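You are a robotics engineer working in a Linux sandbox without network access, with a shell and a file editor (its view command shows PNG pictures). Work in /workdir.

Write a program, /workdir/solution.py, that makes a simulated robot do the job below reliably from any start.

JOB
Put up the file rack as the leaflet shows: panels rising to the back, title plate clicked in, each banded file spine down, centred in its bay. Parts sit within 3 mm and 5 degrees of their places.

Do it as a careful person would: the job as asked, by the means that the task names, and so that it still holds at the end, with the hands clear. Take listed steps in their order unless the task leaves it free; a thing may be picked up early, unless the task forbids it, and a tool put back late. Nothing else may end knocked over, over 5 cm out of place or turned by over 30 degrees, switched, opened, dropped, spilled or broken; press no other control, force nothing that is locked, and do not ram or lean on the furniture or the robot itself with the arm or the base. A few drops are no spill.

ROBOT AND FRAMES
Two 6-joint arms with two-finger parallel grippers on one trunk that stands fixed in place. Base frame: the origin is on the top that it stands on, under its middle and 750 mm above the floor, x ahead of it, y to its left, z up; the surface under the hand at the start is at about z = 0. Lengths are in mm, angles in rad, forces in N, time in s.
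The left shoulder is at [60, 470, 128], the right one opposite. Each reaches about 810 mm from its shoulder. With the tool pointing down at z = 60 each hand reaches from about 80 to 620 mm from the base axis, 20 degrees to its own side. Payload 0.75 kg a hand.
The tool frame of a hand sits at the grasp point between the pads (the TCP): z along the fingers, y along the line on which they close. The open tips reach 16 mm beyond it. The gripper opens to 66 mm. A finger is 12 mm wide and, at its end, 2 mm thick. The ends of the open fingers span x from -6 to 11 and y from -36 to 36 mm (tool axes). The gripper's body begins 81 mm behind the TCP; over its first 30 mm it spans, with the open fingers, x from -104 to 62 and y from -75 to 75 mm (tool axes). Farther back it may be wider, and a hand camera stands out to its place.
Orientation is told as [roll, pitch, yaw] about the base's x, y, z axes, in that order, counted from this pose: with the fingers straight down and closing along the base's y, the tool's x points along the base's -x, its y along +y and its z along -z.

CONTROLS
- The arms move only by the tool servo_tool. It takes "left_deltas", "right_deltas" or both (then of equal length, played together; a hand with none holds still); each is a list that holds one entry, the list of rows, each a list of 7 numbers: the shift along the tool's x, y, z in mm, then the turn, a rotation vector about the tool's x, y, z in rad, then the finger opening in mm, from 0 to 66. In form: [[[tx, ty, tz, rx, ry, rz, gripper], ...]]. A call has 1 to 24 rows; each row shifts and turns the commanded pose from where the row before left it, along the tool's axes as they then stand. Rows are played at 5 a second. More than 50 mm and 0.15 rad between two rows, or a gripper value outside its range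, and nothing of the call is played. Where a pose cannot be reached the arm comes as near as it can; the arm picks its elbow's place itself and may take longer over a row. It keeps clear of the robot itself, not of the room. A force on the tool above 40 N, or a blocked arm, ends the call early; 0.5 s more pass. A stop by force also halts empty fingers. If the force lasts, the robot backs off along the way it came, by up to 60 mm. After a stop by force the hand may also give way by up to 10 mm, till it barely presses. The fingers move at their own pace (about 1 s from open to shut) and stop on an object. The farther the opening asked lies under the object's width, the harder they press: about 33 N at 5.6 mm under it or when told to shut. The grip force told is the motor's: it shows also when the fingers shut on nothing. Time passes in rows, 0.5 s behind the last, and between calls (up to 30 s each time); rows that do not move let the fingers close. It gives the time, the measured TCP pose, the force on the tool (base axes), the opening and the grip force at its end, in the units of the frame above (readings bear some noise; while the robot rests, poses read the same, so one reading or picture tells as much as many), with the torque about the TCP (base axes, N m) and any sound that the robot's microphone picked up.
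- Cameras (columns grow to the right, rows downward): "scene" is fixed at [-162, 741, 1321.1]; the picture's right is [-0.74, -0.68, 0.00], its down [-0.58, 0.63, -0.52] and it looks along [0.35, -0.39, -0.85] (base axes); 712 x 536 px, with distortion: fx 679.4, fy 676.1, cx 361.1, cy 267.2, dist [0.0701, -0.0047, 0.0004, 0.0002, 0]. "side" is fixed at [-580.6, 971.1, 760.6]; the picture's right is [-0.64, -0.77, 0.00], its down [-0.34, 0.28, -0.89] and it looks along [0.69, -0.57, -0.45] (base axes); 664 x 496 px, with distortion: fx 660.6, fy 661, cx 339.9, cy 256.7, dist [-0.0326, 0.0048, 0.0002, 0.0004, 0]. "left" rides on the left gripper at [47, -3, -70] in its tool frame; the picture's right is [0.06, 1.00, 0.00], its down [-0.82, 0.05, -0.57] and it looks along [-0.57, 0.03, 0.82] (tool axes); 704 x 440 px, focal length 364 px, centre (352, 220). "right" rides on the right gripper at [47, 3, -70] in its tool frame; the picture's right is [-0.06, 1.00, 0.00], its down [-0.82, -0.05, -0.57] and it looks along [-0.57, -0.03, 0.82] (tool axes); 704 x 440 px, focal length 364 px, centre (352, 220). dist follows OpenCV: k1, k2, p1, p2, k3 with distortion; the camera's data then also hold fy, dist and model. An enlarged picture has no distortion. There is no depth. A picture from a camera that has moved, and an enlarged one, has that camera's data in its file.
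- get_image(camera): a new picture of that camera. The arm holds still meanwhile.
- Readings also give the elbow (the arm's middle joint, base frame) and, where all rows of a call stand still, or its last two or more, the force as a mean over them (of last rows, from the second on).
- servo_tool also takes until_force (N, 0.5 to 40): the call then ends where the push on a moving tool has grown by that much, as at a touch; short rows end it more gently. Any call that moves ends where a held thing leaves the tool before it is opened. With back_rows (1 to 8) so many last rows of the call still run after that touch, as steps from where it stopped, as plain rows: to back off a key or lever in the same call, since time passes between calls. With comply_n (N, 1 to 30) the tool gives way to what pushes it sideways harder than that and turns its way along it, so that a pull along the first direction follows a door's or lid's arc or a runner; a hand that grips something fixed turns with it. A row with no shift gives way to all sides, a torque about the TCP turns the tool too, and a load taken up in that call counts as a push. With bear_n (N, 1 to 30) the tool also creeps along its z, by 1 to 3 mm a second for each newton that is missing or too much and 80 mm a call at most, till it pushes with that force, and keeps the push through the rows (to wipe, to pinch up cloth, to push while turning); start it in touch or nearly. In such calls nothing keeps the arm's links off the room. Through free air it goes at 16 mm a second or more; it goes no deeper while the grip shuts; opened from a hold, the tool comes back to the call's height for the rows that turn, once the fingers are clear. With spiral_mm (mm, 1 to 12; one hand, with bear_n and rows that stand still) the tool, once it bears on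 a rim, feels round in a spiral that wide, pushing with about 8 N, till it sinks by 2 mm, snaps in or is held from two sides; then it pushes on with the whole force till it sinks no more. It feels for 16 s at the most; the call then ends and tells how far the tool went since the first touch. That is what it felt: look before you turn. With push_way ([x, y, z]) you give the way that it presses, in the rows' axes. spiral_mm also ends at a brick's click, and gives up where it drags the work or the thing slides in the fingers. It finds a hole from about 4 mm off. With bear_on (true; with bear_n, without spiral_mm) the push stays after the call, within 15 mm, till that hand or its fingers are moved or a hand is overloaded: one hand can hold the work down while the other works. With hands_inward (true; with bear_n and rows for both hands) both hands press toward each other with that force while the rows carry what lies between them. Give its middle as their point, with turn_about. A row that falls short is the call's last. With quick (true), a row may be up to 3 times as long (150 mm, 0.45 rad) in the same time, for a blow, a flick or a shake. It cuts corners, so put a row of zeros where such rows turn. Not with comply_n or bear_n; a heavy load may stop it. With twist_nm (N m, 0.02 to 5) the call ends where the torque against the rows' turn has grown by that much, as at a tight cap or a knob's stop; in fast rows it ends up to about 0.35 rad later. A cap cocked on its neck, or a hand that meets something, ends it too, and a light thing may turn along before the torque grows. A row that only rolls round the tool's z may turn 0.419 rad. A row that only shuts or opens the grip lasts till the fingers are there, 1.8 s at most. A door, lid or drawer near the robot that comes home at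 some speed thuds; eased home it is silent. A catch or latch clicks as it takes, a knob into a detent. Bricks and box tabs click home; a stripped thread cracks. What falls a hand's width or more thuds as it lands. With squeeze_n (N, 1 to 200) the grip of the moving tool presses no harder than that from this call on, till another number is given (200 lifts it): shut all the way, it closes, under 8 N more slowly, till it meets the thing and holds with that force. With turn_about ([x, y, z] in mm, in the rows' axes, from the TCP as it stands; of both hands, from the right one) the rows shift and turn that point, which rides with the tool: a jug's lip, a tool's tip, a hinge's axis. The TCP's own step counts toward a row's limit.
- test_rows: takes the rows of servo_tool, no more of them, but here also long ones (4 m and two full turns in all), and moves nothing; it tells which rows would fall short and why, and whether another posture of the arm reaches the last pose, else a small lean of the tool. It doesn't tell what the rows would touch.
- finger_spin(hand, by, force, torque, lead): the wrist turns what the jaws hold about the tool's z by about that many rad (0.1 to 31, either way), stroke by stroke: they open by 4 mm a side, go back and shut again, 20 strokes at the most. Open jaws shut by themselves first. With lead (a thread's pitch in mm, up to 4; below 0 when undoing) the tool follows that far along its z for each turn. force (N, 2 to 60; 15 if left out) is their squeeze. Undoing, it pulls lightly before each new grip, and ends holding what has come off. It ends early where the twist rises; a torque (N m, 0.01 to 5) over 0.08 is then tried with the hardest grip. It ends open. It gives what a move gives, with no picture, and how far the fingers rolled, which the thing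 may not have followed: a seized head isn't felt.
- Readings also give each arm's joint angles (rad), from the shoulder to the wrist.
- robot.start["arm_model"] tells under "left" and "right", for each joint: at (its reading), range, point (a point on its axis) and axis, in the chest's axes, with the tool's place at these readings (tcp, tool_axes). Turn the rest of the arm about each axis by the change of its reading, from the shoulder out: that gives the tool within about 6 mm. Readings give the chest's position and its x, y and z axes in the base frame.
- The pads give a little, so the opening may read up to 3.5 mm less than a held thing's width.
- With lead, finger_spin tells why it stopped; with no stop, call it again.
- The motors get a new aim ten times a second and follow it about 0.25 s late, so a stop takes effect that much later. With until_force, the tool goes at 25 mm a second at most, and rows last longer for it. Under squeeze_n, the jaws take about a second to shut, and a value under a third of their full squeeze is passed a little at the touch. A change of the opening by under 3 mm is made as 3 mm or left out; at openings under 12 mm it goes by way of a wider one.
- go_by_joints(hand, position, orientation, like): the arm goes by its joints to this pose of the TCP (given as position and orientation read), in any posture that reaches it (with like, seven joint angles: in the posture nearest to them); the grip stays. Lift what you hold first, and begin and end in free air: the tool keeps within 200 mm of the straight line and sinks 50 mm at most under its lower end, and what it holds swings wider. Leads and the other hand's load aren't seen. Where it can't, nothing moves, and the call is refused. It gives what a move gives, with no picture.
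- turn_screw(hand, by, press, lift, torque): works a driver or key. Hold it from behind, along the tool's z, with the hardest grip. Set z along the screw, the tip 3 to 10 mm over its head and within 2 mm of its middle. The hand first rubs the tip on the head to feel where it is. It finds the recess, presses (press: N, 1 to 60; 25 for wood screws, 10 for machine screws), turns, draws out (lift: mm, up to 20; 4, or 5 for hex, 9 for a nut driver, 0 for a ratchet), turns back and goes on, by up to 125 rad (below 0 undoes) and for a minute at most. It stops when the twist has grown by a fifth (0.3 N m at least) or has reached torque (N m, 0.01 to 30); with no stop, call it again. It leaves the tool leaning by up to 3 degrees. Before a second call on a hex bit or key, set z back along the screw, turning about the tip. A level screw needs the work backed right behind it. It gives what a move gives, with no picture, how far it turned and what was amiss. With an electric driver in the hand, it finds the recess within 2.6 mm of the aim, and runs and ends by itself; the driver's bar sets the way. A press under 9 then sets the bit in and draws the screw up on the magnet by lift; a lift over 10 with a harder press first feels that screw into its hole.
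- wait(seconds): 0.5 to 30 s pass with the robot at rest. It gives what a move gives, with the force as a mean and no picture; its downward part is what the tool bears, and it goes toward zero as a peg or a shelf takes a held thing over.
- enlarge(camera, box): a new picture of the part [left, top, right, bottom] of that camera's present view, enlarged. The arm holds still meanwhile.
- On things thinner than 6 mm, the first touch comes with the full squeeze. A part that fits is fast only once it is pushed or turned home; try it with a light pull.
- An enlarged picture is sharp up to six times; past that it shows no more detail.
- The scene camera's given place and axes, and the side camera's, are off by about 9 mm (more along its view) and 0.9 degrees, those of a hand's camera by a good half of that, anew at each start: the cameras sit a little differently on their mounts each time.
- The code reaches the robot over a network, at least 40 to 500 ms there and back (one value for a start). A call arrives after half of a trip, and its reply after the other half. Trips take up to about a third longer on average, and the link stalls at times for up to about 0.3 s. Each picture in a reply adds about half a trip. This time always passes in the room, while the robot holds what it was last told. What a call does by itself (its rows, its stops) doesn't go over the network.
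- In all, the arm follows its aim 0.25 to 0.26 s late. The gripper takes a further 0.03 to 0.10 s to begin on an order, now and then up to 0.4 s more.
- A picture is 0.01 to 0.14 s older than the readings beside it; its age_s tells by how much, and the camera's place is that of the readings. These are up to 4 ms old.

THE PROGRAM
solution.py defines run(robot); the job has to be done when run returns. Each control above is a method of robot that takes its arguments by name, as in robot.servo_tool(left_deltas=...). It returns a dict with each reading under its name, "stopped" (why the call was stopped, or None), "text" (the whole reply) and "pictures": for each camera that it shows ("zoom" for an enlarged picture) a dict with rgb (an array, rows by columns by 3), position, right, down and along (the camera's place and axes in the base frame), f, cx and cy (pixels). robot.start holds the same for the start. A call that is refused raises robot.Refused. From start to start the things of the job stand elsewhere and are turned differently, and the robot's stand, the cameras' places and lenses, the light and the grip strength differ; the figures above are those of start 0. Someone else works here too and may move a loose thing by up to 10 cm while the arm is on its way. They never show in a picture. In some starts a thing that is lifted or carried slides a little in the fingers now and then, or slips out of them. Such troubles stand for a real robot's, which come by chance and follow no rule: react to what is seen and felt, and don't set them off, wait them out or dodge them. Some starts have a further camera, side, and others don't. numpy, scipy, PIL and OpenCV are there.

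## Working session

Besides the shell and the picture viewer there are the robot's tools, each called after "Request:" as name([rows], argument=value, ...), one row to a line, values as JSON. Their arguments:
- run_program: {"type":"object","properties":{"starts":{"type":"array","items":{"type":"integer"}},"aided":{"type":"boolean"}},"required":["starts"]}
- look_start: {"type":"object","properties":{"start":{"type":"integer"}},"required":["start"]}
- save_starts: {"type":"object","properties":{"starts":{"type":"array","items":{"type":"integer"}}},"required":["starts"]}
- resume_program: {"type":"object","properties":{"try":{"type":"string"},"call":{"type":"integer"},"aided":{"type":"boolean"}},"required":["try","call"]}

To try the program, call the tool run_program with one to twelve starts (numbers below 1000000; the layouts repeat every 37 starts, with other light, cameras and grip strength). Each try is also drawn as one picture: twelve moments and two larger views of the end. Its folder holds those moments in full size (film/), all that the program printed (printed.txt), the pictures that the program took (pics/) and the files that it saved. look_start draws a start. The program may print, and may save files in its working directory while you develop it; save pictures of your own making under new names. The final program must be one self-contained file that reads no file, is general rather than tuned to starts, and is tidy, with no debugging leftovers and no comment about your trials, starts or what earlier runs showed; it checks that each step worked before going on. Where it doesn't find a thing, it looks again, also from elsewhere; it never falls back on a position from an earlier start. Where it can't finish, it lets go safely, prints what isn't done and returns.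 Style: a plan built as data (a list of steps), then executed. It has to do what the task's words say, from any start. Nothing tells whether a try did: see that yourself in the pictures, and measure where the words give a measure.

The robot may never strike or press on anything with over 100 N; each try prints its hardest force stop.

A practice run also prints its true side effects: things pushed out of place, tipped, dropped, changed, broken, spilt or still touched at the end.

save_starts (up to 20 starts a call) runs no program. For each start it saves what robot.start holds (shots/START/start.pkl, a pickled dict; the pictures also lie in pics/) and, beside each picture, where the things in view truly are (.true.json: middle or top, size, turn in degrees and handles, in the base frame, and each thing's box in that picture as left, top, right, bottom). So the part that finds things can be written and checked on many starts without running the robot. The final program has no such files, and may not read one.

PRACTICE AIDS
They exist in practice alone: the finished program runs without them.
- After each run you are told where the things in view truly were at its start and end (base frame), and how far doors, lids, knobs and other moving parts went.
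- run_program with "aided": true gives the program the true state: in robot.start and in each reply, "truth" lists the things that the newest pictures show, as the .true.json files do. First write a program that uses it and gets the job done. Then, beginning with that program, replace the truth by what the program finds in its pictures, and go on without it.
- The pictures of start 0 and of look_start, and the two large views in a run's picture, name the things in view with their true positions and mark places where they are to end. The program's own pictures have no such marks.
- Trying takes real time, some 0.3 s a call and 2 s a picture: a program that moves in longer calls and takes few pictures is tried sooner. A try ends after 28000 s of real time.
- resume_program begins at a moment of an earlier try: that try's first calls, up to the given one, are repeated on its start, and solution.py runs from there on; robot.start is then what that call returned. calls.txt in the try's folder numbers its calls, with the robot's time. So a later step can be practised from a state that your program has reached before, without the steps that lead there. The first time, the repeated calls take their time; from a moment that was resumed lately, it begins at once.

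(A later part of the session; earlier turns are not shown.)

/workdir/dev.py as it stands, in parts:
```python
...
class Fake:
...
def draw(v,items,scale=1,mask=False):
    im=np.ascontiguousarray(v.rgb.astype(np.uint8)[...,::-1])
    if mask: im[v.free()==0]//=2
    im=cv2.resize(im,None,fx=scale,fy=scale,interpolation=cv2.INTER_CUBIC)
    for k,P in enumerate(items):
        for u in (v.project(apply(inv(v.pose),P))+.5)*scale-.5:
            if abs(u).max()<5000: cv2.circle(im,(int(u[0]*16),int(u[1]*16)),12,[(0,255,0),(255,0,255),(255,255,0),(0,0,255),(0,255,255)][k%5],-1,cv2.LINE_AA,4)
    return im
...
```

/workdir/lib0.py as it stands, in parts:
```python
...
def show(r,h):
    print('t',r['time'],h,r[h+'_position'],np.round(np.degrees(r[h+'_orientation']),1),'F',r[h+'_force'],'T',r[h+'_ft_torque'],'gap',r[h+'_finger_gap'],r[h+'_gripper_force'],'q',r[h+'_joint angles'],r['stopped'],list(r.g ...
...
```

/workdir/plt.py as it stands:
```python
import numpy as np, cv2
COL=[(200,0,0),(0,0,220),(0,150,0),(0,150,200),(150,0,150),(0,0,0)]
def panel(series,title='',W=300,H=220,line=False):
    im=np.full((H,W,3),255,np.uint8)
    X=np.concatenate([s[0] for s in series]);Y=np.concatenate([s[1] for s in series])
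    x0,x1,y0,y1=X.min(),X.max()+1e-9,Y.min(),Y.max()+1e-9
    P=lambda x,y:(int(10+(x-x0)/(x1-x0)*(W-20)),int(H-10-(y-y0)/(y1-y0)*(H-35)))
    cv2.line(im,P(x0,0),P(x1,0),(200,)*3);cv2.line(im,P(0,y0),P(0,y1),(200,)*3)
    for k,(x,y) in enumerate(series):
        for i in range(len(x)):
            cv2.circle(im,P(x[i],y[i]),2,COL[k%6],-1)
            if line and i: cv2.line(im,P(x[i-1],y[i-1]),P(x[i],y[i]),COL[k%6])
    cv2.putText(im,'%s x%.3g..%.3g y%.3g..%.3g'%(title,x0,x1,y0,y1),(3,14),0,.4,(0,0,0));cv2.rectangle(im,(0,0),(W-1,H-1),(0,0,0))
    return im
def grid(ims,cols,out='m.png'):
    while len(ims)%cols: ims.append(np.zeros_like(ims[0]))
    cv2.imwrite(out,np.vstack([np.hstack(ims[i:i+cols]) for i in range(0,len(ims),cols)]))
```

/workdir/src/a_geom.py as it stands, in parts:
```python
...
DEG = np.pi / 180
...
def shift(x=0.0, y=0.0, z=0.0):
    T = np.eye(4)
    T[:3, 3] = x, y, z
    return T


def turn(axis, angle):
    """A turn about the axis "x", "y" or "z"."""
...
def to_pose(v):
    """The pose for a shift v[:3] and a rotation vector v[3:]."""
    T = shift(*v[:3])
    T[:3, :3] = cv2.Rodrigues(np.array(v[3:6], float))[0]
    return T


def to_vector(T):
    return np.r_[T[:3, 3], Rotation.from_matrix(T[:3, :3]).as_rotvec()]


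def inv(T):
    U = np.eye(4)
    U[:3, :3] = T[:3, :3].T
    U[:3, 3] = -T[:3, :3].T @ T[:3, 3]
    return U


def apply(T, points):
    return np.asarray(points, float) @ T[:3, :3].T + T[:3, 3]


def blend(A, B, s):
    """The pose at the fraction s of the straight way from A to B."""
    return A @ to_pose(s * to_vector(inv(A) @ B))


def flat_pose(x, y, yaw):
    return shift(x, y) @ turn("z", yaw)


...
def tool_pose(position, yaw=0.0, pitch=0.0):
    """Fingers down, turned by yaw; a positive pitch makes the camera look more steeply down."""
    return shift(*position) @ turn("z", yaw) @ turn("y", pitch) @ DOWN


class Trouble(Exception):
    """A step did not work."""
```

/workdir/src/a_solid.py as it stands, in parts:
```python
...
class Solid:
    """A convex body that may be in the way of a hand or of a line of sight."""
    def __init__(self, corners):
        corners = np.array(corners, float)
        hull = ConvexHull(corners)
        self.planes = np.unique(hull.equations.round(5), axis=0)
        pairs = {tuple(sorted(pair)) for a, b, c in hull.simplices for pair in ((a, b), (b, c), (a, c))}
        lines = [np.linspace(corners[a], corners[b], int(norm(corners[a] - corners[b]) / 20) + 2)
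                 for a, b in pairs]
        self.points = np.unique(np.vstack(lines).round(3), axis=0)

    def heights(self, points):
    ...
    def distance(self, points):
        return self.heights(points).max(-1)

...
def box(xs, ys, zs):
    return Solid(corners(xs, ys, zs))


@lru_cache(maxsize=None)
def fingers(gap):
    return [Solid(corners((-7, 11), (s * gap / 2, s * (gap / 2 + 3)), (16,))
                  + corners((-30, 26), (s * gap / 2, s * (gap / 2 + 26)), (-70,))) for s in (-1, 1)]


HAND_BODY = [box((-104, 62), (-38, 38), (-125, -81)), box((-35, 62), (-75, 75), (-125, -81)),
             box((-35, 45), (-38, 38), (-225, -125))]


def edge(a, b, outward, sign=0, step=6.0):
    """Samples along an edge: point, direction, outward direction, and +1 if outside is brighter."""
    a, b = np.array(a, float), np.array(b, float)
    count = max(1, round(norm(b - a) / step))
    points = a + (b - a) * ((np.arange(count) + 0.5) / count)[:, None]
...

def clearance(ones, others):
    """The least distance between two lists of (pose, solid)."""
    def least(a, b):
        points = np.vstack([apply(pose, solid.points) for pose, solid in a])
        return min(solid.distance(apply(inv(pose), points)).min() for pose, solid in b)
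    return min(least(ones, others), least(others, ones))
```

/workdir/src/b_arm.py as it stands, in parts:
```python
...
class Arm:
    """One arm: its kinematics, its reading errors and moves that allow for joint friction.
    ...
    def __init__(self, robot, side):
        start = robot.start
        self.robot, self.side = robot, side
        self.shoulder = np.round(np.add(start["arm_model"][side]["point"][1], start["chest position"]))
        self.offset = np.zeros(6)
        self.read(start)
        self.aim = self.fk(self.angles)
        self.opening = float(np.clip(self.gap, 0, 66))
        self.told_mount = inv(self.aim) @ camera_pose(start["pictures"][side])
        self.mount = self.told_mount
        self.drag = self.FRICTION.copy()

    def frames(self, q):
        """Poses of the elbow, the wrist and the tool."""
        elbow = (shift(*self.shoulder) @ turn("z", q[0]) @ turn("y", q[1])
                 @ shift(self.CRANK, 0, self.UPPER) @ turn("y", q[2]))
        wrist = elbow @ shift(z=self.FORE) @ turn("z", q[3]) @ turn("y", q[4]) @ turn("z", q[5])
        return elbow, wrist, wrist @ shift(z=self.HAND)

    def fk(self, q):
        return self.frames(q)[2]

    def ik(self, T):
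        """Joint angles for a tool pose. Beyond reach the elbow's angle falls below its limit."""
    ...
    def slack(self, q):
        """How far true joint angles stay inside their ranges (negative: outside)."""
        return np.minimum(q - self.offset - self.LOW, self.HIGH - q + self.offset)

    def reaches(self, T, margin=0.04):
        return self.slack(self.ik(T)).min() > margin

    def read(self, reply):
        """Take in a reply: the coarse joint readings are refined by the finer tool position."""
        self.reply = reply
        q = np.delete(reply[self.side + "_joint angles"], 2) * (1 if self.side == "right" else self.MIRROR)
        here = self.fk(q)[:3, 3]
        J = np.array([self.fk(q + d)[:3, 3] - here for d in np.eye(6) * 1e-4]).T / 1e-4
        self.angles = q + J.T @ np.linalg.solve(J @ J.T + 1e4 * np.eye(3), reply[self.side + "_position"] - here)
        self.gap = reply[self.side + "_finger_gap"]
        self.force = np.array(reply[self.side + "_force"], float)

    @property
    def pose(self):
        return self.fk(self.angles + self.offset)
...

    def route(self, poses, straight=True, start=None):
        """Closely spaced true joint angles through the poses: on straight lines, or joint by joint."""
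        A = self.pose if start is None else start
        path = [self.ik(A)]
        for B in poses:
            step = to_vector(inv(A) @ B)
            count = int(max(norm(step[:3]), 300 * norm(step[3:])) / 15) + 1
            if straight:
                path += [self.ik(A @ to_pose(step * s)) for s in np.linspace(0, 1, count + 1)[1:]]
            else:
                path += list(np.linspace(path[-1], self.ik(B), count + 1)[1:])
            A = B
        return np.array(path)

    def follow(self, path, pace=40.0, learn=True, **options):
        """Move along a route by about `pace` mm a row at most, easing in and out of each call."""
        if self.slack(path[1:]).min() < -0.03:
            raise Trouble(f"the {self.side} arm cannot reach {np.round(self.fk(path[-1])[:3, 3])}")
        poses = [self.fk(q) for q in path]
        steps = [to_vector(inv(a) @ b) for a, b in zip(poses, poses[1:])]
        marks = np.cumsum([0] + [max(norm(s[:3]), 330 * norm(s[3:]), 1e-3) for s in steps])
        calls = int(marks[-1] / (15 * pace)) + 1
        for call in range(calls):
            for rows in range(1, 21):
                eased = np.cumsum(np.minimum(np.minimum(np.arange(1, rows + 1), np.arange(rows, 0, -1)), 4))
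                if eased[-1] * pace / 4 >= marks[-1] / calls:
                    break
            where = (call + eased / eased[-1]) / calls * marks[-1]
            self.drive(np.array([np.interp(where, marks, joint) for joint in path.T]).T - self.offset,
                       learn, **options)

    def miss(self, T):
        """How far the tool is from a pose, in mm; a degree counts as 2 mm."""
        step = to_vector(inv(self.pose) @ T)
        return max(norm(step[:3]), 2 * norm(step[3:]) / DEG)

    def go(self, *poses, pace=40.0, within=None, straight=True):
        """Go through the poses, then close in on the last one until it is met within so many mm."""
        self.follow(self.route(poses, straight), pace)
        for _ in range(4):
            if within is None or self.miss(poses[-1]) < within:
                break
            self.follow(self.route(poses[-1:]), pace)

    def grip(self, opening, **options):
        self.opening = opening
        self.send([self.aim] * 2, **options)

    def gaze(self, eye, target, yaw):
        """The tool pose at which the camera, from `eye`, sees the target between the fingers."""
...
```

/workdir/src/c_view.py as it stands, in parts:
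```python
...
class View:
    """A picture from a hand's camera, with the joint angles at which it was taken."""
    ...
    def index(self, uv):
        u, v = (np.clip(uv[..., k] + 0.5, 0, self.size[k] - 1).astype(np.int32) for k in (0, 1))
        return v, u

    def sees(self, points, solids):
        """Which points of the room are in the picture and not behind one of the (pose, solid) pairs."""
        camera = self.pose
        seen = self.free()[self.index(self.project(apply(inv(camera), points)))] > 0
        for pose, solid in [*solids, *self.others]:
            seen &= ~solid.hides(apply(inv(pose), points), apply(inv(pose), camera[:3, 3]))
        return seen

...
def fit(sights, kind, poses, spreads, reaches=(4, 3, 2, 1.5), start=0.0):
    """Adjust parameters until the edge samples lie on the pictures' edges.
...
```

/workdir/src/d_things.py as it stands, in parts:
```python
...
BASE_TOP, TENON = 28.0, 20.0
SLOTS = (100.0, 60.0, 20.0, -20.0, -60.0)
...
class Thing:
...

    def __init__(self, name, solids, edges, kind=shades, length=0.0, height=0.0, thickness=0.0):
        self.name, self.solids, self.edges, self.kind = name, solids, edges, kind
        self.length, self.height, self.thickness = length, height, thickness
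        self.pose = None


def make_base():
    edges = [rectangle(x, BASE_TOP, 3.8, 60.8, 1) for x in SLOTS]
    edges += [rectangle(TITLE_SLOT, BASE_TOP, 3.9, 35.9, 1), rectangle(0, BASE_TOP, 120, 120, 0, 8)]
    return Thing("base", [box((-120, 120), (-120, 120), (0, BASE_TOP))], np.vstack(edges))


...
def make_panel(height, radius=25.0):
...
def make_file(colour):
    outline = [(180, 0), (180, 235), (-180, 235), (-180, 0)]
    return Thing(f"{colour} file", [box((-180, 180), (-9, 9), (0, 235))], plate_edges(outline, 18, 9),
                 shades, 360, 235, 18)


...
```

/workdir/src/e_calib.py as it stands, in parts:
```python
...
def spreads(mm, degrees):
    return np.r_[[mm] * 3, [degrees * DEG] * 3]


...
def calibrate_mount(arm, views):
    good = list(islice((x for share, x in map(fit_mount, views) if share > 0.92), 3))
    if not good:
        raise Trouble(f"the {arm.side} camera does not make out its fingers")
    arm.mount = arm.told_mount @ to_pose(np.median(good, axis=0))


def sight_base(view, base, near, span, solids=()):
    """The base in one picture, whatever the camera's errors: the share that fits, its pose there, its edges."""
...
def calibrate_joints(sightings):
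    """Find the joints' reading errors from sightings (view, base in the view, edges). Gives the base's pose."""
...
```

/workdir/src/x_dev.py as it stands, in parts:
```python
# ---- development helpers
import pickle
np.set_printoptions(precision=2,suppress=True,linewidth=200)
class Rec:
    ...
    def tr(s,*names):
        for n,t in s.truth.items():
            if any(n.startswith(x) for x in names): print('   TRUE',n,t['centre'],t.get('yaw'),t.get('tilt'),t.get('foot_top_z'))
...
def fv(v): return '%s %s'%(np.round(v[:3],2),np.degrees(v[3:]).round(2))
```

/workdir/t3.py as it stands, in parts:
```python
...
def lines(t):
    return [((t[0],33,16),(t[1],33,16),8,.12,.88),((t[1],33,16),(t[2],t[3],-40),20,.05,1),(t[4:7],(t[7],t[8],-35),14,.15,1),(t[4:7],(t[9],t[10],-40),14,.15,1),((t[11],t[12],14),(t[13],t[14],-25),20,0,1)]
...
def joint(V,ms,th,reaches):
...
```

Request:
run_program(starts=[14,33], aided=true)

```text
start 14: the program ran to its end; ended at 197 s after 101 calls; force stops 0; side effects: none; picture: runs/012_start14/film.png
truly, at the start (base frame, mm): slotted rack base middle [320.0, 10.0, 14.0], turned -90.0 degrees; lowest rack panel middle [345.0, 286.0, 50.0], turned -90.0 degrees; low rack panel middle [345.0, 418.0, 60.0], turned -90.0 degrees; medium rack panel middle [345.0, 242.0, 70.0], turned -90.0 degrees; tall rack panel middle [345.0, 374.0, 80.0], turned -90.0 degrees; tallest rack panel middle [345.0, 336.0, 90.0], turned -90.0 degrees; blue banded file middle [374.0, -328.0, 126.0], turned -101.0 degrees; orange banded file middle [395.0, -222.0, 126.0], turned -101.0 degrees; purple banded file middle [363.0, -381.0, 126.0], turned -101.0 degrees; yellow banded file middle [384.0, -275.0, 126.0], turned -101.0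 degrees; title plate middle [220.0, 330.0, 25.0], turned -90.0 degrees; panel holder middle [315.0, 330.0, 10.0], turned -90.0 degrees; file rack leaflet middle [554.0, 280.0, 133.0], turned -90.0 degrees; folder stand middle [379.0, -301.0, 25.0], turned -101.0 degrees; document envelope middle [694.0, -34.0, 186.0], turned -88.0 degrees; document envelope middle [718.0, -33.0, 181.0], turned -88.0 degrees
truly, at the end (base frame, mm): slotted rack base middle [320.0, 10.0, 14.0], turned -90.0 degrees; lowest rack panel middle [345.0, 286.0, 50.0], turned -90.0 degrees; low rack panel middle [345.0, 418.0, 60.0], turned -90.0 degrees; medium rack panel middle [345.0, 242.0, 70.0], turned -90.0 degrees; tall rack panel middle [345.0, 374.0, 80.0], turned -90.0 degrees; tallest rack panel middle [345.0, 336.0, 90.0], turned -90.0 degrees; blue banded file middle [374.0, -328.0, 126.0], turned -101.0 degrees; orange banded file middle [395.0, -222.0, 126.0], turned -101.0 degrees; purple banded file middle [362.0, -380.0, 126.0], turned -101.0 degrees; yellow banded file middle [384.0, -275.0, 126.0], turned -101.0 degrees; title plate middle [220.0, 330.0, 25.0], turned -90.0 degrees; folder stand middle [379.0, -301.0, 25.0], turned -101.0 degrees; dusting cloth middle [333.0, -618.0, 83.0], its own corners [[461.0, -602.0, 75.0], [450.0, -587.0, 80.0], [452.0, -584.0, 86.0], [451.0, -610.0, 91.0]], 27% lying open; panel holder middle [315.0, 330.0, 10.0], turned -90.0 degrees; index card middle [360.0, 570.0, 1.0], turned -87.0 degrees; rubber stamp middle [460.0, 580.0, 39.0], turned -85.0 degrees
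truly, parts that move: sky-blue folder cover turns from 0 (shut) to 182 (open) degrees: -0 at the start, -0 to -0 on the way, -0 at the end; black-spined folder cover turns from 0 (shut) to 182 (open) degrees: -0 at the start, -0 to -0 on the way, -0 at the end
[2.4 3.1 0.8 2.5 1.6] [0.98 0.99 0.97 1.   0.97] [ 0.07 -0.02 -0.02 -3.67 -0.04  0.34] [ 8.2  -6.21]
0 15 17.7 33.1 [-7.  -2.9 -9.6] [0.05, -0.18, -0.02] [ 2.1  -0.07  2.14] [-0.    0.34 -0.2 ] ([363.0, -380.0, 126.0], 1, [8.0, 243.0]) ([362.0, -379.0, 152.0], 1, [34.0, 271.0]) ([362.0, -379.0, 153.0], 1, [35.0, 271.0])
40 15 17.7 33.0 [-2.  -2.5 -7.3] [0.06, 0.21, 0.04] [1.78 0.29 1.84] [ 0.24  0.37 -0.02] ([364.0, -380.0, 126.0], 0, [8.0, 243.0]) ([362.0, -379.0, 154.0], 1, [36.0, 273.0]) ([362.0, -379.0, 154.0], 1, [36.0, 273.0])
80 15 17.7 32.4 [ 0.3 -1.3 -4.1] [0.08, 0.27, -0.02] [ 1.29 -0.47  2.5 ] [ 0.3   0.74 -0.13] ([363.0, -379.0, 126.0], 1, [8.0, 243.0]) ([351.0, -377.0, 143.0], 6, [6.0, 280.0]) ([351.0, -377.0, 143.0], 7, [6.0, 281.0])
120 15 17.7 32.5 [-3.7 -2.1 -6.4] [0.06, 0.21, -0.14] [ 1.3  -0.17  1.5 ] [0.33 0.34 0.15] ([364.0, -380.0, 126.0], 0, [8.0, 243.0]) ([354.0, -378.0, 134.0], 3, [6.0, 262.0]) ([354.0, -377.0, 134.0], 4, [6.0, 263.0])
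150 30 17.7 32.6 [-0.6 -1.2 -4.9] [-0.08, 0.37, -0.15] [1.89 0.44 1.14] [0.35 0.34 0.47] ([360.0, -380.0, 126.0], 0, [8.0, 243.0]) ([353.0, -378.0, 140.0], 6, [5.0, 275.0]) ([353.0, -378.0, 141.0], 6, [5.0, 276.0])

start 33: the program ran to its end; ended at 211 s after 97 calls; force stops 0; side effects: none; picture: runs/012_start33/film.png
truly, at the start (base frame, mm): slotted rack base middle [320.0, 110.0, 14.0], turned -90.0 degrees; lowest rack panel middle [345.0, 386.0, 50.0], turned -90.0 degrees; low rack panel middle [345.0, 518.0, 60.0], turned -90.0 degrees; medium rack panel middle [345.0, 342.0, 70.0], turned -90.0 degrees; tall rack panel middle [345.0, 474.0, 80.0], turned -90.0 degrees; tallest rack panel middle [345.0, 436.0, 90.0], turned -90.0 degrees; blue banded file middle [390.0, -254.0, 126.0], turned -94.0 degrees; orange banded file middle [397.0, -146.0, 126.0], turned -94.0 degrees; purple banded file middle [387.0, -307.0, 126.0], turned -94.0 degrees; yellow banded file middle [394.0, -200.0, 126.0], turned -94.0 degrees; title plate middle [220.0, 430.0, 25.0], turned -90.0 degrees; dusting cloth middle [333.0, -518.0, 83.0], its own corners [[461.0, -501.0, 75.0], [450.0, -487.0, 80.0], [452.0, -484.0, 86.0], [452.0, -510.0, 91.0]], 27% lying open; black-spined folder cover middle [411.0, -542.0, 63.0], turned to -0.0 degrees (shut 0.0, open 182.0); sky-blue folder cover middle [433.0, -541.0, 71.0], turned to -0.0 degrees (shut 0.0, open 182.0); sky-blue folder middle [439.0, -528.0, 68.0], turned -98.0 degrees; black-spined folder middle [416.0, -529.0, 54.0], turned -98.0 degrees
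truly, at the end (base frame, mm): slotted rack base middle [320.0, 110.0, 14.0], turned -90.0 degrees; lowest rack panel middle [345.0, 386.0, 50.0], turned -90.0 degrees; low rack panel middle [345.0, 518.0, 60.0], turned -90.0 degrees; medium rack panel middle [345.0, 342.0, 70.0], turned -90.0 degrees; tall rack panel middle [345.0, 474.0, 80.0], turned -90.0 degrees; tallest rack panel middle [345.0, 436.0, 90.0], turned -90.0 degrees; blue banded file middle [390.0, -254.0, 126.0], turned -94.0 degrees; orange banded file middle [397.0, -146.0, 126.0], turned -94.0 degrees; purple banded file middle [387.0, -307.0, 126.0], turned -94.0 degrees; yellow banded file middle [394.0, -200.0, 126.0], turned -94.0 degrees; title plate middle [220.0, 430.0, 25.0], turned -90.0 degrees; folder stand middle [392.0, -227.0, 25.0], turned -94.0 degrees; dusting cloth middle [333.0, -518.0, 83.0], its own corners [[461.0, -501.0, 75.0], [450.0, -487.0, 80.0], [452.0, -484.0, 86.0], [452.0, -510.0, 91.0]], 27% lying open; panel holder middle [315.0, 430.0, 10.0], turned -90.0 degrees; black-spined folder middle [416.0, -529.0, 54.0], turned -98.0 degrees; sky-blue folder middle [439.0, -528.0, 68.0], turned -98.0 degrees
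truly, parts that move: black-spined folder cover turns from 0 (shut) to 182 (open) degrees: -0 at the start, -0 to -0 on the way, -0 at the end; sky-blue folder cover turns from 0 (shut) to 182 (open) degrees: -0 at the start, -0 to -0 on the way, -0 at the end
[5.8 3.4 5.4 1.3 1.6] [1.   1.   1.   1.   0.99] [-0.05 -0.23  0.11  1.35 -2.25 -3.23] [2.75 3.21]
0 15 17.6 33.2 [-4.6 -4.  -8.2] [0.04, -0.15, 0.03] [ 1.79 -0.52  0.13] [ 0.01  0.33 -0.07] ([387.0, -308.0, 126.0], 0, [8.0, 243.0]) ([385.0, -308.0, 156.0], 0, [37.0, 274.0]) ([385.0, -307.0, 157.0], 0, [38.0, 275.0])
40 15 17.6 33.0 [-3.9 -1.6 -5.6] [0.02, 0.14, 0.03] [ 2.89 -0.78  0.51] [ 0.14  0.7  -0.32] ([388.0, -307.0, 126.0], 0, [8.0, 243.0]) ([386.0, -307.0, 155.0], 1, [36.0, 274.0]) ([386.0, -307.0, 155.0], 1, [36.0, 275.0])
80 15 17.6 32.8 [-2.2 -1.6 -4.6] [0.07, 0.24, 0.11] [3.02 0.06 2.37] [ 0.22  0.77 -0.23] ([388.0, -307.0, 126.0], 0, [8.0, 243.0]) ([375.0, -306.0, 144.0], 7, [5.0, 282.0]) ([375.0, -306.0, 144.0], 7, [5.0, 282.0])
120 15 17.6 33.1 [-0.4 -1.6 -3.4] [-0.09, 0.42, -0.04] [2.05 0.64 2.51] [ 0.46  0.83 -0.4 ] ([388.0, -307.0, 126.0], 0, [8.0, 243.0]) ([377.0, -306.0, 140.0], 6, [5.0, 276.0]) ([377.0, -306.0, 140.0], 6, [5.0, 276.0])
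150 30 17.6 32.8 [-1.8 -2.2 -6.3] [0.02, 0.29, -0.01] [ 1.33 -0.72  1.21] [ 0.19  0.33 -0.02] ([388.0, -307.0, 126.0], 0, [8.0, 243.0]) ([379.0, -307.0, 140.0], 6, [5.0, 275.0]) ([379.0, -307.0, 140.0], 6, [5.0, 275.0])
```

```bash
cd /workdir && python3 - <<'E'
s=open('src/a_solid.py').read()
s=s[:s.index('\n\ndef clearance(')]
s=s.replace('''        lines = [np.linspace(corners[a], corners[b], int(norm(corners[a] - corners[b]) / 20) + 2)
                 for a, b in pairs]
        self.points = np.unique(np.vstack(lines).round(3), axis=0)
''','''        lines = [np.linspace(corners[a], corners[b], min(int(dist(corners[a], corners[b]) / 25) + 2, 16))
                 for a, b in pairs]
        self.points = np.unique(np.vstack(lines).round(3), axis=0)
        self.centre = corners.mean(0)
        self.radius = norm(corners - self.centre, axis=1).max()
''')
s=s.replace('''@lru_cache(maxsize=None)
def fingers''','''def clearances(movers, others, enough):
    """The least distance between two lists of (pose, solid), for each of the movers' many poses."""
    least = np.full(len(movers[0][0]), float(enough))
    for pose, b in others:
        into = np.linalg.inv(pose)
        for poses, a in movers:
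            T = into @ poses
            near = b.distance(T[:, :3, :3] @ a.centre + T[:, :3, 3]) < a.radius + least
            if near.any():
                R, t = T[near, :3, :3], T[near, None, :3, 3]
                least[near] = np.min([least[near], b.distance(a.points @ R.transpose(0, 2, 1) + t).min(1),
                                      a.distance((b.points - t) @ R).min(1)], axis=0)
    return least


@lru_cache(maxsize=None)
def fingers''')
s=s.replace('''             box((-35, 45), (-38, 38), (-225, -125))]
''','''             box((-35, 45), (-38, 38), (-225, -125))]
FOREARM = box((-35, 35), (-35, 35), (-40, 300))
UPPER_ARM = Solid(corners((-95, -25), (-40, 40), (-300,)) + corners((-90, 35), (-40, 40), (35,)))
PEDESTAL = box((-80, 80), (-80, 80), (-128, 45))
MAST = [box((-50, 50), (-50, 50), (0, 50)),
        Solid(corners((-25, 25), (-25, 25), (50,)) + corners((-220, -170), (-25, 25), (700,)))]
''')
s=s.replace("corners((-7, 11), (s * gap / 2, s * (gap / 2 + 3)), (16,))\n                  + corners((-30, 26), (s * gap / 2, s * (gap / 2 + 26)), (-70,))","corners((-5, 10), (s * gap / 2, s * (gap / 2 + 4)), (16,))\n                  + corners((-30, 26), (s * gap / 2, s * (gap / 2 + 34)), (-70,))")
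open('src/a_solid.py','w').write(s)
s=open('src/b_arm.py').read()
s=s.replace('''        self.offset = np.zeros(6)
        self.read(start)''','''        self.offset = np.zeros(6)
        self.load = self.in_hand = None
        self.read(start)''')
s=s.replace('''        """Poses of the elbow, the wrist and the tool."""
        elbow = (shift(*self.shoulder) @ turn("z", q[0]) @ turn("y", q[1])
                 @ shift(self.CRANK, 0, self.UPPER) @ turn("y", q[2]))
        wrist = elbow @ shift(z=self.FORE) @ turn("z", q[3]) @ turn("y", q[4]) @ turn("z", q[5])
        return elbow, wrist, wrist @ shift(z=self.HAND)
''','''        """Poses of the upper arm and the forearm, both at the elbow, and of the tool."""
        upper = shift(*self.shoulder) @ turn("z", q[0]) @ turn("y", q[1]) @ shift(self.CRANK, 0, self.UPPER)
        fore = upper @ turn("y", q[2])
        return upper, fore, (fore @ shift(z=self.FORE) @ turn("z", q[3]) @ turn("y", q[4]) @ turn("z", q[5])
                             @ shift(z=self.HAND))

    def solids(self, path=None):
        """The links and the hand as (pose, solid): as they stand, or with one pose for each step of a path."""
        upper, fore, tool = (self.frames(self.angles + self.offset) if path is None
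                             else np.array([self.frames(q) for q in path]).swapaxes(0, 1))
        gap = round(self.load.thickness if self.load else self.opening)
        return [(upper, UPPER_ARM), (fore, FOREARM)] + [(tool, solid) for solid in HAND_BODY + fingers(gap)]
''')
s=s.replace('''        self.force = np.array(reply[self.side + "_force"], float)
''','''        self.force = np.array(reply[self.side + "_force"], float)
        if self.load:
            self.load.pose = self.pose @ self.in_hand
''')
s=s.replace('''    def route(self, poses, straight=True, start=None):
        """Closely spaced true joint angles through the poses: on straight lines, or joint by joint."""
        A = self.pose if start is None else start
        path = [self.ik(A)]
        for B in poses:
            step = to_vector(inv(A) @ B)
            count = int(max(norm(step[:3]), 300 * norm(step[3:])) / 15) + 1
            if straight:
                path += [self.ik(A @ to_pose(step * s)) for s in np.linspace(0, 1, count + 1)[1:]]
            else:
                path += list(np.linspace(path[-1], self.ik(B), count + 1)[1:])
            A = B
        return np.array(path)
''','''    def route(self, poses, counts=None, about=np.eye(4)):
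        """Closely spaced true joint angles through the poses; the frame `about` moves on straight lines."""
        path, back = [self.ik(poses[0])], inv(about)
        for A, B, count in zip(poses, poses[1:], counts or step_counts(poses, 15)):
            step = to_vector(inv(A @ about) @ B @ about)
            path += [self.ik(A @ about @ to_pose(step * (k + 1) / count) @ back) for k in range(count)]
        return np.array(path)
''')
s=s.replace('''pace=40.0, within=None, straight=True):''','''pace=40.0, within=None):''').replace("self.follow(self.route(poses, straight), pace)","self.follow(self.route([self.pose, *poses]), pace)").replace("self.follow(self.route(poses[-1:]), pace)","self.follow(self.route([self.pose, poses[-1]]), pace)")
s=s.replace('''        steps = [to_vector(inv(a) @ b) for a, b in zip(poses, poses[1:])]
        marks = np.cumsum([0] + [max(norm(s[:3]), 330 * norm(s[3:]), 1e-3) for s in steps])
''','''        marks = np.cumsum([0] + [max(way_length(a, b), 250 * abs(p - q).max(), 1e-3)
                                 for a, b, p, q in zip(poses, poses[1:], path, path[1:])])
''')
open('src/b_arm.py','w').write(s)
s=open('src/a_geom.py').read()
s=s.replace('''def flat_pose(''','''def way_length(A, B):
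    """The way from one pose to another in mm; a turn counts with a lever of 330 mm."""
    step = to_vector(inv(A) @ B)
    return max(norm(step[:3]), 330 * norm(step[3:]))


def step_counts(poses, step):
    return [int(way_length(A, B) / step) + 1 for A, B in zip(poses, poses[1:])]


def flat_pose(''')
open('src/a_geom.py','w').write(s)
s=open('src/d_things.py').read()
s=s.replace('''        self.pose = None
''','''        self.pose = None

    @property
    def corners(self):
        return apply(self.pose, corners(*np.c_[self.edges[:, :3].min(0), self.edges[:, :3].max(0)]))
''')
s=s.replace("edges, kind=shades, length","edges, length").replace("self.name, self.solids, self.edges, self.kind = name, solids, edges, kind","self.name, self.solids, self.edges = name, solids, edges").replace("shades, ","")
open('src/d_things.py','w').write(s)
E
cat > src/f_desk.py <<'E'


# ---------------------------------------------------------------- looking and travelling

class Desk:
    """What is known of the desk, and the ways in which the arms look at it and travel over it."""

    def __init__(self, robot):
        self.robot = robot
        self.left, self.right = Arm(robot, "left"), Arm(robot, "right")
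        self.base = make_base()
        self.things = [self.base]
        self.fixed = [(np.eye(4), solid) for solid in MAST + [box((-200, 900), (-900, 900), (-50, 0))]]
        self.fixed += [(shift(*arm.shoulder), PEDESTAL) for arm in (self.left, self.right)]
        self.unknown = [(np.eye(4), box((140, 900), (-900, 900), (0, 245)))]

    def other(self, arm):
        return self.right if arm is self.left else self.left

    def solids(self, *but):
        return [(thing.pose, solid) for thing in self.things if thing.pose is not None and thing not in but
                for solid in thing.solids]

    def room(self, arm, path, enough=30.0, but=()):
        """The free space round an arm and its load, at each step of a path."""
        upper, fore, *hand = arm.solids(path)
        load = [(hand[0][0] @ arm.in_hand, solid) for solid in arm.load.solids] if arm.load else []
        others = self.solids(arm.load, *but) + self.unknown + self.fixed + self.other(arm).solids()
        least = clearances([fore, *hand, *load], others, enough)
        return np.minimum(least, clearances(load, [upper, fore], enough)) if load else least

    def plan(self, arm, poses, freedom):
        """Bend a way through the poses until it is within reach and has room; its ends stay. None if it fails."""
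        about = arm.in_hand @ shift(z=arm.load.height / 2) if arm.load else np.eye(4)
        counts, back = step_counts(poses, 30), inv(about)
        ends = self.room(arm, [arm.ik(poses[0]), arm.ik(poses[-1])])
        steps = np.arange(sum(counts) + 1)
        wanted = np.minimum(np.minimum(ends[0] + 5 * steps, ends[1] + 5 * steps[::-1]), 30)

        def bent(x):
            return [poses[0], *(T @ about @ to_pose(v * freedom) @ back for T, v in zip(poses[1:], x.reshape(-1, 6))),
                    poses[-1]]

        def faults(x):
            path = arm.route(bent(x), counts, about)
            return np.r_[x, np.maximum(wanted - self.room(arm, path), 0) / 4,
                         np.maximum([0.2, 0.1, 0.25, 0.2, 0.1, 0.2] - arm.slack(path), 0).ravel() * 25,
                         np.maximum(abs(np.diff(path, axis=0)) - 0.25, 0).ravel() * 10]

        x = np.zeros(6 * (len(poses) - 2))
        if len(x) and faults(x).max() > 0.5:
            x = least_squares(faults, x, diff_step=None, ftol=0.02, max_nfev=25).x
        path = arm.route(bent(x), [3 * count for count in counts], about)
        roomy = (self.room(arm, path) > np.minimum(np.repeat(wanted, 3)[1:-1] - 6, 14)).all()
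        return path if roomy and arm.slack(path[3:]).min() > 0 and abs(np.diff(path, axis=0)).max() < 0.4 else None

    def travel(self, arm, goal, ways=(), pace=40.0):
        """Take the hand to a pose by the first way that works: given ones, direct ones, or by its rest pose."""
        start, rest = arm.pose, self.rest_pose(arm)
        freedom = np.array([50, 50, 50, 10 * DEG, 2 * DEG, 15 * DEG]) if arm.load else spreads(50, 15)
        thirds = [blend(start, goal, s) for s in (1 / 3, 2 / 3)]
        for vias in [*ways, thirds, [shift(z=100) @ T for T in thirds],
                     [blend(start, rest, 0.5), rest, blend(rest, goal, 0.5)]]:
            path = self.plan(arm, [start, *vias, goal], freedom)
            if path is not None:
                return arm.follow(path, pace)
        raise Trouble(f"the {arm.side} arm finds no free way to {np.round(goal[:3, 3])}")

    def rest_pose(self, arm):
        return tool_pose((260, 0.9 * arm.shoulder[1], 340), 0, -10 * DEG)

    def rest(self, arm):
        self.travel(arm, self.rest_pose(arm))

    def vantage(self, arm, eye, target, yaw):
        """A pose with room and within reach that looks at the target from as near to `eye` as may be."""
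        home = np.array([170, 0.7 * arm.shoulder[1], 420])
        for s, more in product(np.arange(0, 1.01, 0.05), (0, 20, -20)):
            T = arm.gaze(eye + s * (home - eye), target, yaw + more * DEG)
            if arm.reaches(T, 0.12) and self.room(arm, [arm.ik(T)])[0] >= 25:
                return T
        raise Trouble(f"the {arm.side} camera has no view of {np.round(target)}")

    def look(self, arm, eye, target, yaw=0.0):
        self.travel(arm, self.vantage(arm, np.array(eye, float), target, yaw))
        return self.shoot(arm)

    def shoot(self, arm, points=None):
        """A picture from a hand's camera; with points, an enlarged one that takes them in."""
        others = self.other(arm).solids()
        if points is None:
            return View(self.robot.get_image(camera=arm.side)["pictures"][arm.side], arm, others)
        whole = self.robot.start["pictures"][arm.side]
        size = np.array(whole["rgb"].shape[1::-1])
        seen = apply(inv(arm.pose @ arm.mount), points)
        uv = np.clip(whole["f"] * seen[:, :2] / np.maximum(seen[:, 2:], 1) + size / 2, 0, size)
        half = size / 2 * np.clip(((np.ptp(uv, axis=0) + 24) / size).max(), 1 / 5, 1)
        middle = np.clip((uv.min(0) + uv.max(0)) / 2, half, size - half)
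        frame = [int(round(v)) for v in (*(middle - half), *(middle + half))]
        return View(self.robot.enlarge(camera=arm.side, box=frame)["pictures"]["zoom"], arm, others)

    def visible(self, view, thing):
        """The thing's edge samples that the view should show."""
        return thing.edges[view.sees(apply(thing.pose, thing.edges[:, :3]), self.solids())]

    def measure(self, views, freedoms, reaches=(6, 4, 3, 2, 1.5)):
        """Refine the poses of things, each as far as its freedom allows. Gives the share that fits for each."""
        things, stands = list(freedoms), sorted({tuple(view.angles.round(3)) for view in views})
        pairs = [(view, thing, edges) for view in views for thing in things
                 if len(edges := self.visible(view, thing)) >= 8]
        if not pairs:
            return dict.fromkeys(things, 0.0)
        cameras = {view: (view.pose, len(things) + stands.index(tuple(view.angles.round(3)))) for view in views}

        def placed(thing, x):
            top = shift(z=thing.height)
            return thing.pose @ top @ to_pose(x.reshape(-1, 6)[things.index(thing)]) @ inv(top)

        def poses(x):
            return [inv(cameras[view][0] @ to_pose(x.reshape(-1, 6)[cameras[view][1]])) @ placed(thing, x)
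                    for view, thing, _ in pairs]

        scale = np.concatenate([*freedoms.values(), *[spreads(1.2, 0.3)] * len(stands)]) + 1e-6
        x, shares = fit([(view, edges) for view, _, edges in pairs], shades, poses, scale, reaches)
        result = {}
        for thing in things:
            counts = np.array([len(edges) * (one is thing) for _, one, edges in pairs])
            result[thing] = shares @ counts / max(counts.sum(), 30)
            thing.pose = placed(thing, x)
        for arm in (self.left, self.right):
            if arm.load in things:
                arm.in_hand = inv(arm.pose) @ arm.load.pose
        for view in views:
            view.shifted = cameras[view][0] @ to_pose(x.reshape(-1, 6)[cameras[view][1]])
        return result
E
cat > e5.py <<'E'
def run(robot):
    rb=Rec(robot); D=Desk(rb); B=rb.T('slotted'); y=B[1,3]; L,R,base=D.left,D.right,D.base
    T0=time.process_time()
    D.rest(R)
    VL=[D.look(L,(190,yy,390),(320,yy,100)) for yy in (B[1,3]+380,B[1,3]+250)]
    VL+=[D.look(L,np.add((320,y,0),d),(320,y,28),yaw*DEG) for d,yaw in (((-110,60,390),0),((-130,-30,380),35),((-60,90,390),70),((-190,60,380),-50),((-10,170,380),-90))]
    D.rest(L)
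    VR=[D.look(R,np.add((320,y,0),d),(320,y,28),yaw*DEG) for d,yaw in (((-190,-120,380),-10),((-130,-150,390),40),((-20,-170,390),100),((-220,-60,380),60),((-60,-130,390),20))]
    calibrate_mount(L,VL); calibrate_mount(R,VR)
    Z=[(v,*sight_base(v,base,B,24)) for v in VL[2:]+VR]; base.pose,sh=calibrate_joints([(v,P,e) for v,s,P,e in Z if s>.8]); print(sh,base.pose[:2,3]-B[:2,3],time.process_time()-T0)
    off=base.pose@inv(B); H=dict(tallest=170,tall=150,medium=130,low=110,lowest=90); P=[]
    for n,h in H.items():
        p=make_panel(h); p.pose=off@rb.T(n+' rack')@shift(z=5); P.append(p)
    for c in ('orange','yellow','blue','purple'):
        f=make_file(c); f.pose=off@rb.T(c)@shift(z=8); D.things.append(f)
    D.things+=P; D.unknown=[]
    D.look(R,(110,y-130,340),(350,y,60),20*DEG)
    KEEP=[]
    try:
      for p,sx in list(zip(P,SLOTS))[:3]:
        lean=(25 if y<60 else 10)*DEG
        G=p.pose@tool_pose((0,0,p.height-8),0,-lean); L.grip(34)
        D.travel(L,shift(z=max(40,205-G[2,3]))@G); L.go(shift(z=30)@G,within=1.5); KEEP.append(('pre',D.shoot(L))); L.go(G,pace=15,within=1.5); L.grip(0)
        L.load,L.in_hand=p,tool_pose((0,0,0),0,0)@np.eye(4); ih=to_vector(inv(p.pose)@L.pose@inv(tool_pose((0,0,0),0,0)))
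        L.in_hand=inv(tool_pose((ih[0],0,ih[2]),0,ih[4]))
        L.go(shift(z=25)@L.pose,pace=10); L.go(shift(z=140)@L.pose,pace=30)
        def seat(z,dx=0): return base.pose@shift(sx+dx,0,BASE_TOP+z)@turn('z',-90*DEG)@inv(L.in_hand)
        D.travel(L,seat(25),[[shift(-30,100,120)@seat(25),shift(-10,30,70)@seat(25)]])
        for k in range(3):
            L.go(seat(6),pace=10,within=1)
            p0=p.pose.copy(); V=[D.shoot(R,np.vstack([p.corners,base.corners])),D.shoot(R,apply(base.pose,corners((sx-45,sx+25),(-80,80),(28,60))))]
            b0=base.pose.copy(); s=D.measure(V,{base:np.array([5,5,0,0,0,.03]),p:np.array([3,2,3,.02,.03,.02])})
            print(p.height,np.array(list(s.values())),'dp',fv(to_vector(inv(p0)@p.pose)),'db',to_vector(inv(b0)@base.pose)[:2],'err',fv(to_vector(inv(seat(6)@L.in_hand)@p.pose)))
            if k==0: KEEP.append(('obs',V,p.pose.copy(),base.pose.copy(),p.height))
        L.go(seat(6),pace=10,within=.5); print('miss',L.miss(seat(6)))
        for z in (-6,-14,-20,-24):
            L.go(seat(z),pace=5); e=to_vector(inv(seat(0)@L.in_hand)@p.pose); print('   ',z,fv(e),L.force)
            if e[2]>z+4.5: break
        if e[2]>-10: break
        L.load=None; L.grip(24); L.go(L.pose@shift(z=-50),pace=15); rb.get_image(camera='scene'); rb.tr(list(H)[P.index(p)]+' rack','slotted')
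    except Trouble as t: print(t)
    for k in KEEP:
        for v in (k[1] if k[0]=='obs' else [k[1]]): v.cam=v.pose; v.arm=None; v.images={}; v.maps={}; v.others=[]
    pickle.dump([(k[0],[v.__dict__ for v in (k[1] if k[0]=='obs' else [k[1]])],*k[2:]) for k in KEEP],open('keep.pkl','wb')); print('cpu',time.process_time()-T0)
E
sed -i 's/^import pickle/import pickle,time/' src/x_dev.py
cat >> dev.py <<'E'
class Sim(Fake):
    """kinematic stand-in: follows rows exactly"""
    def __init__(s,n):
        Fake.__init__(s,n); s.arms={k:Arm(s,k) for k in ('left','right')}; s.rows=0
    def servo_tool(s,**k):
        r={'stopped':None,'text':''}
        for side,a in s.arms.items():
            for row in k.get(side+'_deltas',[[]])[0]: a.aim=a.aim@to_pose(row[:6]); a.gap=row[6]; s.rows+=1
            q=a.ik(a.aim)-(a.SAG if s.rows else 0); r[side+'_joint angles']=np.insert(q*(1 if side=='right' else a.MIRROR),2,0); r[side+'_position']=a.fk(q)[:3,3]; r[side+'_finger_gap']=a.gap; r[side+'_force']=[0,0,0]
        return r
def truth(s):
    T={}
    for f in glob.glob(f'/workdir/shots/{s}/pics/*.true.json'):
        for t in json.load(open(f))['things']: T[t['name']]=t
    return T
def tpose(T,name,z=0):
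    t=[t for n,t in T.items() if n.startswith(name)][0]; return flat_pose(*t['centre'][:2],(t['yaw']+90)*DEG)@shift(z=z)
STARTS=sorted(map(int,os.listdir('/workdir/shots')))
E
cat > t.py <<'E'
from dev import *
for s in STARTS[::4]+[18]:
    rb=Sim(s); D=Desk(rb); D.shoot=lambda a:None; L,R=D.left,D.right; y=tpose(truth(s),'slotted')[1,3]; t=time.time()
    try:
        D.rest(R)
        VL=[D.look(L,(190,yy,390),(320,yy,100)) for yy in (y+380,y+250)]
        VL+=[D.look(L,np.add((320,y,0),d),(320,y,28),yaw*DEG) for d,yaw in (((-110,60,390),0),((-130,-30,380),35),((-60,90,390),70),((-190,60,380),-50),((-10,170,380),-90))]
        D.rest(L)
        VR=[D.look(R,np.add((320,y,0),d),(320,y,28),yaw*DEG) for d,yaw in (((-190,-120,380),-10),((-130,-150,390),40),((-20,-170,390),100),((-220,-60,380),60),((-60,-130,390),20))]
    except Trouble as e: print(e)
    print(s,y,rb.rows,round(time.time()-t,1))
E
python3 t.py
```

```text
0 178.0 215 1.1
4 181.0 212 1.1
11 10.0 203 0.4
15 138.0 209 1.2
19 160.0 213 0.6
23 160.0 212 0.9
27 105.0 210 0.6
31 210.0 212 1.1
35 209.0 214 1.1
46 10.0 197 0.2
18 10.0 202 0.2
```

```bash
cd /workdir && cat src/[a-x]*.py e5.py > solution.py
```

```text
(no output)
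```

Request:
run_program(starts=[20,14], aided=true)

```text
start 20: the program ran to its end; ended at 113 s after 57 calls; force stops 0; side effects: rack panel4 is still touched; picture: runs/013_start20/film.png
truly, at the start (base frame, mm): slotted rack base middle [320.0, 210.0, 14.0], turned -90.0 degrees; lowest rack panel middle [345.0, 486.0, 50.0], turned -90.0 degrees; low rack panel middle [345.0, 618.0, 60.0], turned -90.0 degrees; medium rack panel middle [345.0, 442.0, 70.0], turned -90.0 degrees; tall rack panel middle [345.0, 574.0, 80.0], turned -90.0 degrees; tallest rack panel middle [345.0, 536.0, 90.0], turned -90.0 degrees; blue banded file middle [374.0, -99.0, 126.0], turned -85.0 degrees; orange banded file middle [365.0, 9.0, 126.0], turned -85.0 degrees; purple banded file middle [379.0, -153.0, 126.0], turned -85.0 degrees; yellow banded file middle [370.0, -45.0, 126.0], turned -85.0 degrees; title plate middle [220.0, 530.0, 25.0], turned -90.0 degrees; dusting cloth middle [333.0, -418.0, 83.0], its own corners [[461.0, -401.0, 75.0], [450.0, -387.0, 80.0], [452.0, -384.0, 86.0], [452.0, -410.0, 91.0]], 27% lying open; black-spined folder cover middle [411.0, -442.0, 63.0], turned to -0.0 degrees (shut 0.0, open 182.0); sky-blue folder cover middle [433.0, -441.0, 71.0], turned to -0.0 degrees (shut 0.0, open 182.0); video adapter box flap middle [319.0, -672.0, 118.0], turned to 0.0 degrees (shut 0.0, open 165.0); sky-blue folder middle [439.0, -428.0, 68.0], turned -98.0 degrees
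truly, at the end (base frame, mm): slotted rack base middle [320.0, 210.0, 14.0], turned -90.0 degrees; lowest rack panel middle [345.0, 486.0, 50.0], turned -90.0 degrees; low rack panel middle [345.0, 618.0, 60.0], turned -90.0 degrees; medium rack panel middle [345.0, 442.0, 70.0], turned -90.0 degrees; tall rack panel middle [345.0, 574.0, 80.0], turned -90.0 degrees; tallest rack panel middle [422.0, 211.0, 113.0], turned -180.0 degrees; blue banded file middle [374.0, -99.0, 126.0], turned -85.0 degrees; orange banded file middle [365.0, 9.0, 126.0], turned -85.0 degrees; purple banded file middle [379.0, -153.0, 126.0], turned -85.0 degrees; yellow banded file middle [370.0, -45.0, 126.0], turned -85.0 degrees; title plate middle [220.0, 530.0, 25.0], turned -90.0 degrees; document envelope middle [694.0, 167.0, 186.0], turned -88.0 degrees; document envelope middle [718.0, 167.0, 181.0], turned -88.0 degrees; magazine file middle [734.0, 168.0, 193.0], turned -88.0 degrees; file rack leaflet middle [554.0, 480.0, 133.0], turned -90.0 degrees; document envelope middle [743.0, 168.0, 183.0], turned -88.0 degrees
truly, parts that move: black-spined folder cover turns from 0 (shut) to 182 (open) degrees: -0 at the start, -0 to -0 on the way, -0 at the end; sky-blue folder cover turns from 0 (shut) to 182 (open) degrees: -0 at the start, -0 to -0 on the way, -0 at the end; video adapter box flap turns from 0 (shut) to 165 (open) degrees: 0 at the start, 0 to 0 on the way, 0 at the end
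[0.99 0.98 0.99 0.99 0.98 0.99 0.99 0.96 0.99 0.98] [ 5.02 -0.74] 6.897787496
170 [0.94 0.82] dp [ 0.82 -1.58 -1.  ] [-1.09 -0.93 -0.53] db [ 0.2  -0.11] err [ 0.2  -0.61 -1.27] [-0.91 -0.75 -0.62]
170 [1.   0.81] dp [-0.49 -0.54  0.16] [-0.32 -0.03 -0.21] db [0.19 0.12] err [-0.89 -2.19 -0.37] [-0.58  0.14 -0.16]
170 [1.   0.82] dp [ 0.71  0.16 -0.33] [-0.16 -0.09  0.19] db [-0.02 -0.19] err [ 0.61 -0.89 -0.41] [-0.32 -0.08 -0.18]
miss 1.7847517324479498
    -6 [0.6  4.73 3.41] [ 0.93 -0.55 -0.11] [0.7 1.2 6.4]
cpu 7.467997283000001

start 14: the program ran to its end; ended at 116 s after 66 calls; force stops 0; side effects: rack panel4 is still touched; picture: runs/013_start14/film.png
truly, at the start (base frame, mm): slotted rack base middle [320.0, 10.0, 14.0], turned -90.0 degrees; lowest rack panel middle [345.0, 286.0, 50.0], turned -90.0 degrees; low rack panel middle [345.0, 418.0, 60.0], turned -90.0 degrees; medium rack panel middle [345.0, 242.0, 70.0], turned -90.0 degrees; tall rack panel middle [345.0, 374.0, 80.0], turned -90.0 degrees; tallest rack panel middle [345.0, 336.0, 90.0], turned -90.0 degrees; blue banded file middle [374.0, -328.0, 126.0], turned -101.0 degrees; orange banded file middle [395.0, -222.0, 126.0], turned -101.0 degrees; purple banded file middle [363.0, -381.0, 126.0], turned -101.0 degrees; yellow banded file middle [384.0, -275.0, 126.0], turned -101.0 degrees; title plate middle [220.0, 330.0, 25.0], turned -90.0 degrees; panel holder middle [315.0, 330.0, 10.0], turned -90.0 degrees; file rack leaflet middle [554.0, 280.0, 133.0], turned -90.0 degrees; folder stand middle [379.0, -301.0, 25.0], turned -101.0 degrees; document envelope middle [694.0, -34.0, 186.0], turned -88.0 degrees; document envelope middle [718.0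, -33.0, 181.0], turned -88.0 degrees
truly, at the end (base frame, mm): slotted rack base middle [320.0, 10.0, 14.0], turned -90.0 degrees; lowest rack panel middle [345.0, 286.0, 50.0], turned -90.0 degrees; low rack panel middle [345.0, 418.0, 60.0], turned -90.0 degrees; medium rack panel middle [345.0, 242.0, 70.0], turned -90.0 degrees; tall rack panel middle [345.0, 374.0, 80.0], turned -90.0 degrees; tallest rack panel middle [423.0, 1.0, 114.0], turned -178.0 degrees; blue banded file middle [374.0, -328.0, 126.0], turned -101.0 degrees; orange banded file middle [395.0, -222.0, 126.0], turned -101.0 degrees; purple banded file middle [363.0, -381.0, 126.0], turned -101.0 degrees; yellow banded file middle [384.0, -275.0, 126.0], turned -101.0 degrees; title plate middle [220.0, 330.0, 25.0], turned -90.0 degrees; document envelope middle [694.0, -34.0, 186.0], turned -88.0 degrees; document envelope middle [718.0, -33.0, 181.0], turned -88.0 degrees; magazine file middle [734.0, -32.0, 193.0], turned -88.0 degrees; document envelope middle [743.0, -32.0, 183.0], turned -88.0 degrees; file rack leaflet middle [554.0, 280.0, 133.0], turned -90.0 degrees
truly, parts that move: black-spined folder cover turns from 0 (shut) to 182 (open) degrees: -0 at the start, -0 to -0 on the way, -0 at the end
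[0.84 0.84 0.97 0.9  1.   0.98 0.96 0.99 0.97] [-1.07 -1.43] 6.24034404
170 [0.97 0.46] dp [-0.42  2.    0.61] [0.41 0.01 0.1 ] db [ 0.18 -0.64] err [-0.22  4.14  4.26] [ 0.79 -0.15  0.36]
170 [0.92 0.47] dp [ 0.68 -0.21  0.33] [ 0.2  -0.63 -0.89] db [ 0.52 -0.  ] err [-0.71 -1.59 -3.93] [-0.2  -0.45 -0.53]
170 [0.93 0.47] dp [ 0.92 -0.77  0.62] [ 0.02 -0.68 -0.64] db [-0.19  0.06] err [-0.44 -2.1  -2.91] [-0.3  -0.21 -0.51]
miss 1.8024377479972993
    -6 [3.39 3.42 2.43] [ 0.63 -0.87  0.18] [-1.8  2.5  1.9]
cpu 6.808663773
```

```bash
cd /workdir && cat >> dev.py <<'E'
class Loose(View):
    def __init__(s,d): s.__dict__.update(d); s.images={'free':np.ones(s.size[::-1],np.uint8)}
    pose=property(lambda s:s.__dict__.get('shifted',s.cam))
def keep(d): return [(k[0],[Loose(v) for v in k[1]],*k[2:]) for k in pickle.load(open(f'/workdir/runs/{d}/keep.pkl','rb'))]
E
cat > t.py <<'E'
from dev import *
ims=[]
for d in ('013_start20','013_start14'):
    K=keep(d); _,V,P,B,h=K[1]
    ims+=[draw(V[0],[apply(P,make_panel(h).edges[:,:3]),apply(B,make_base().edges[:,:3])]),draw(V[1],[])]
grid(ims,2)
E
python3 t.py
```

```text
(no output)
```

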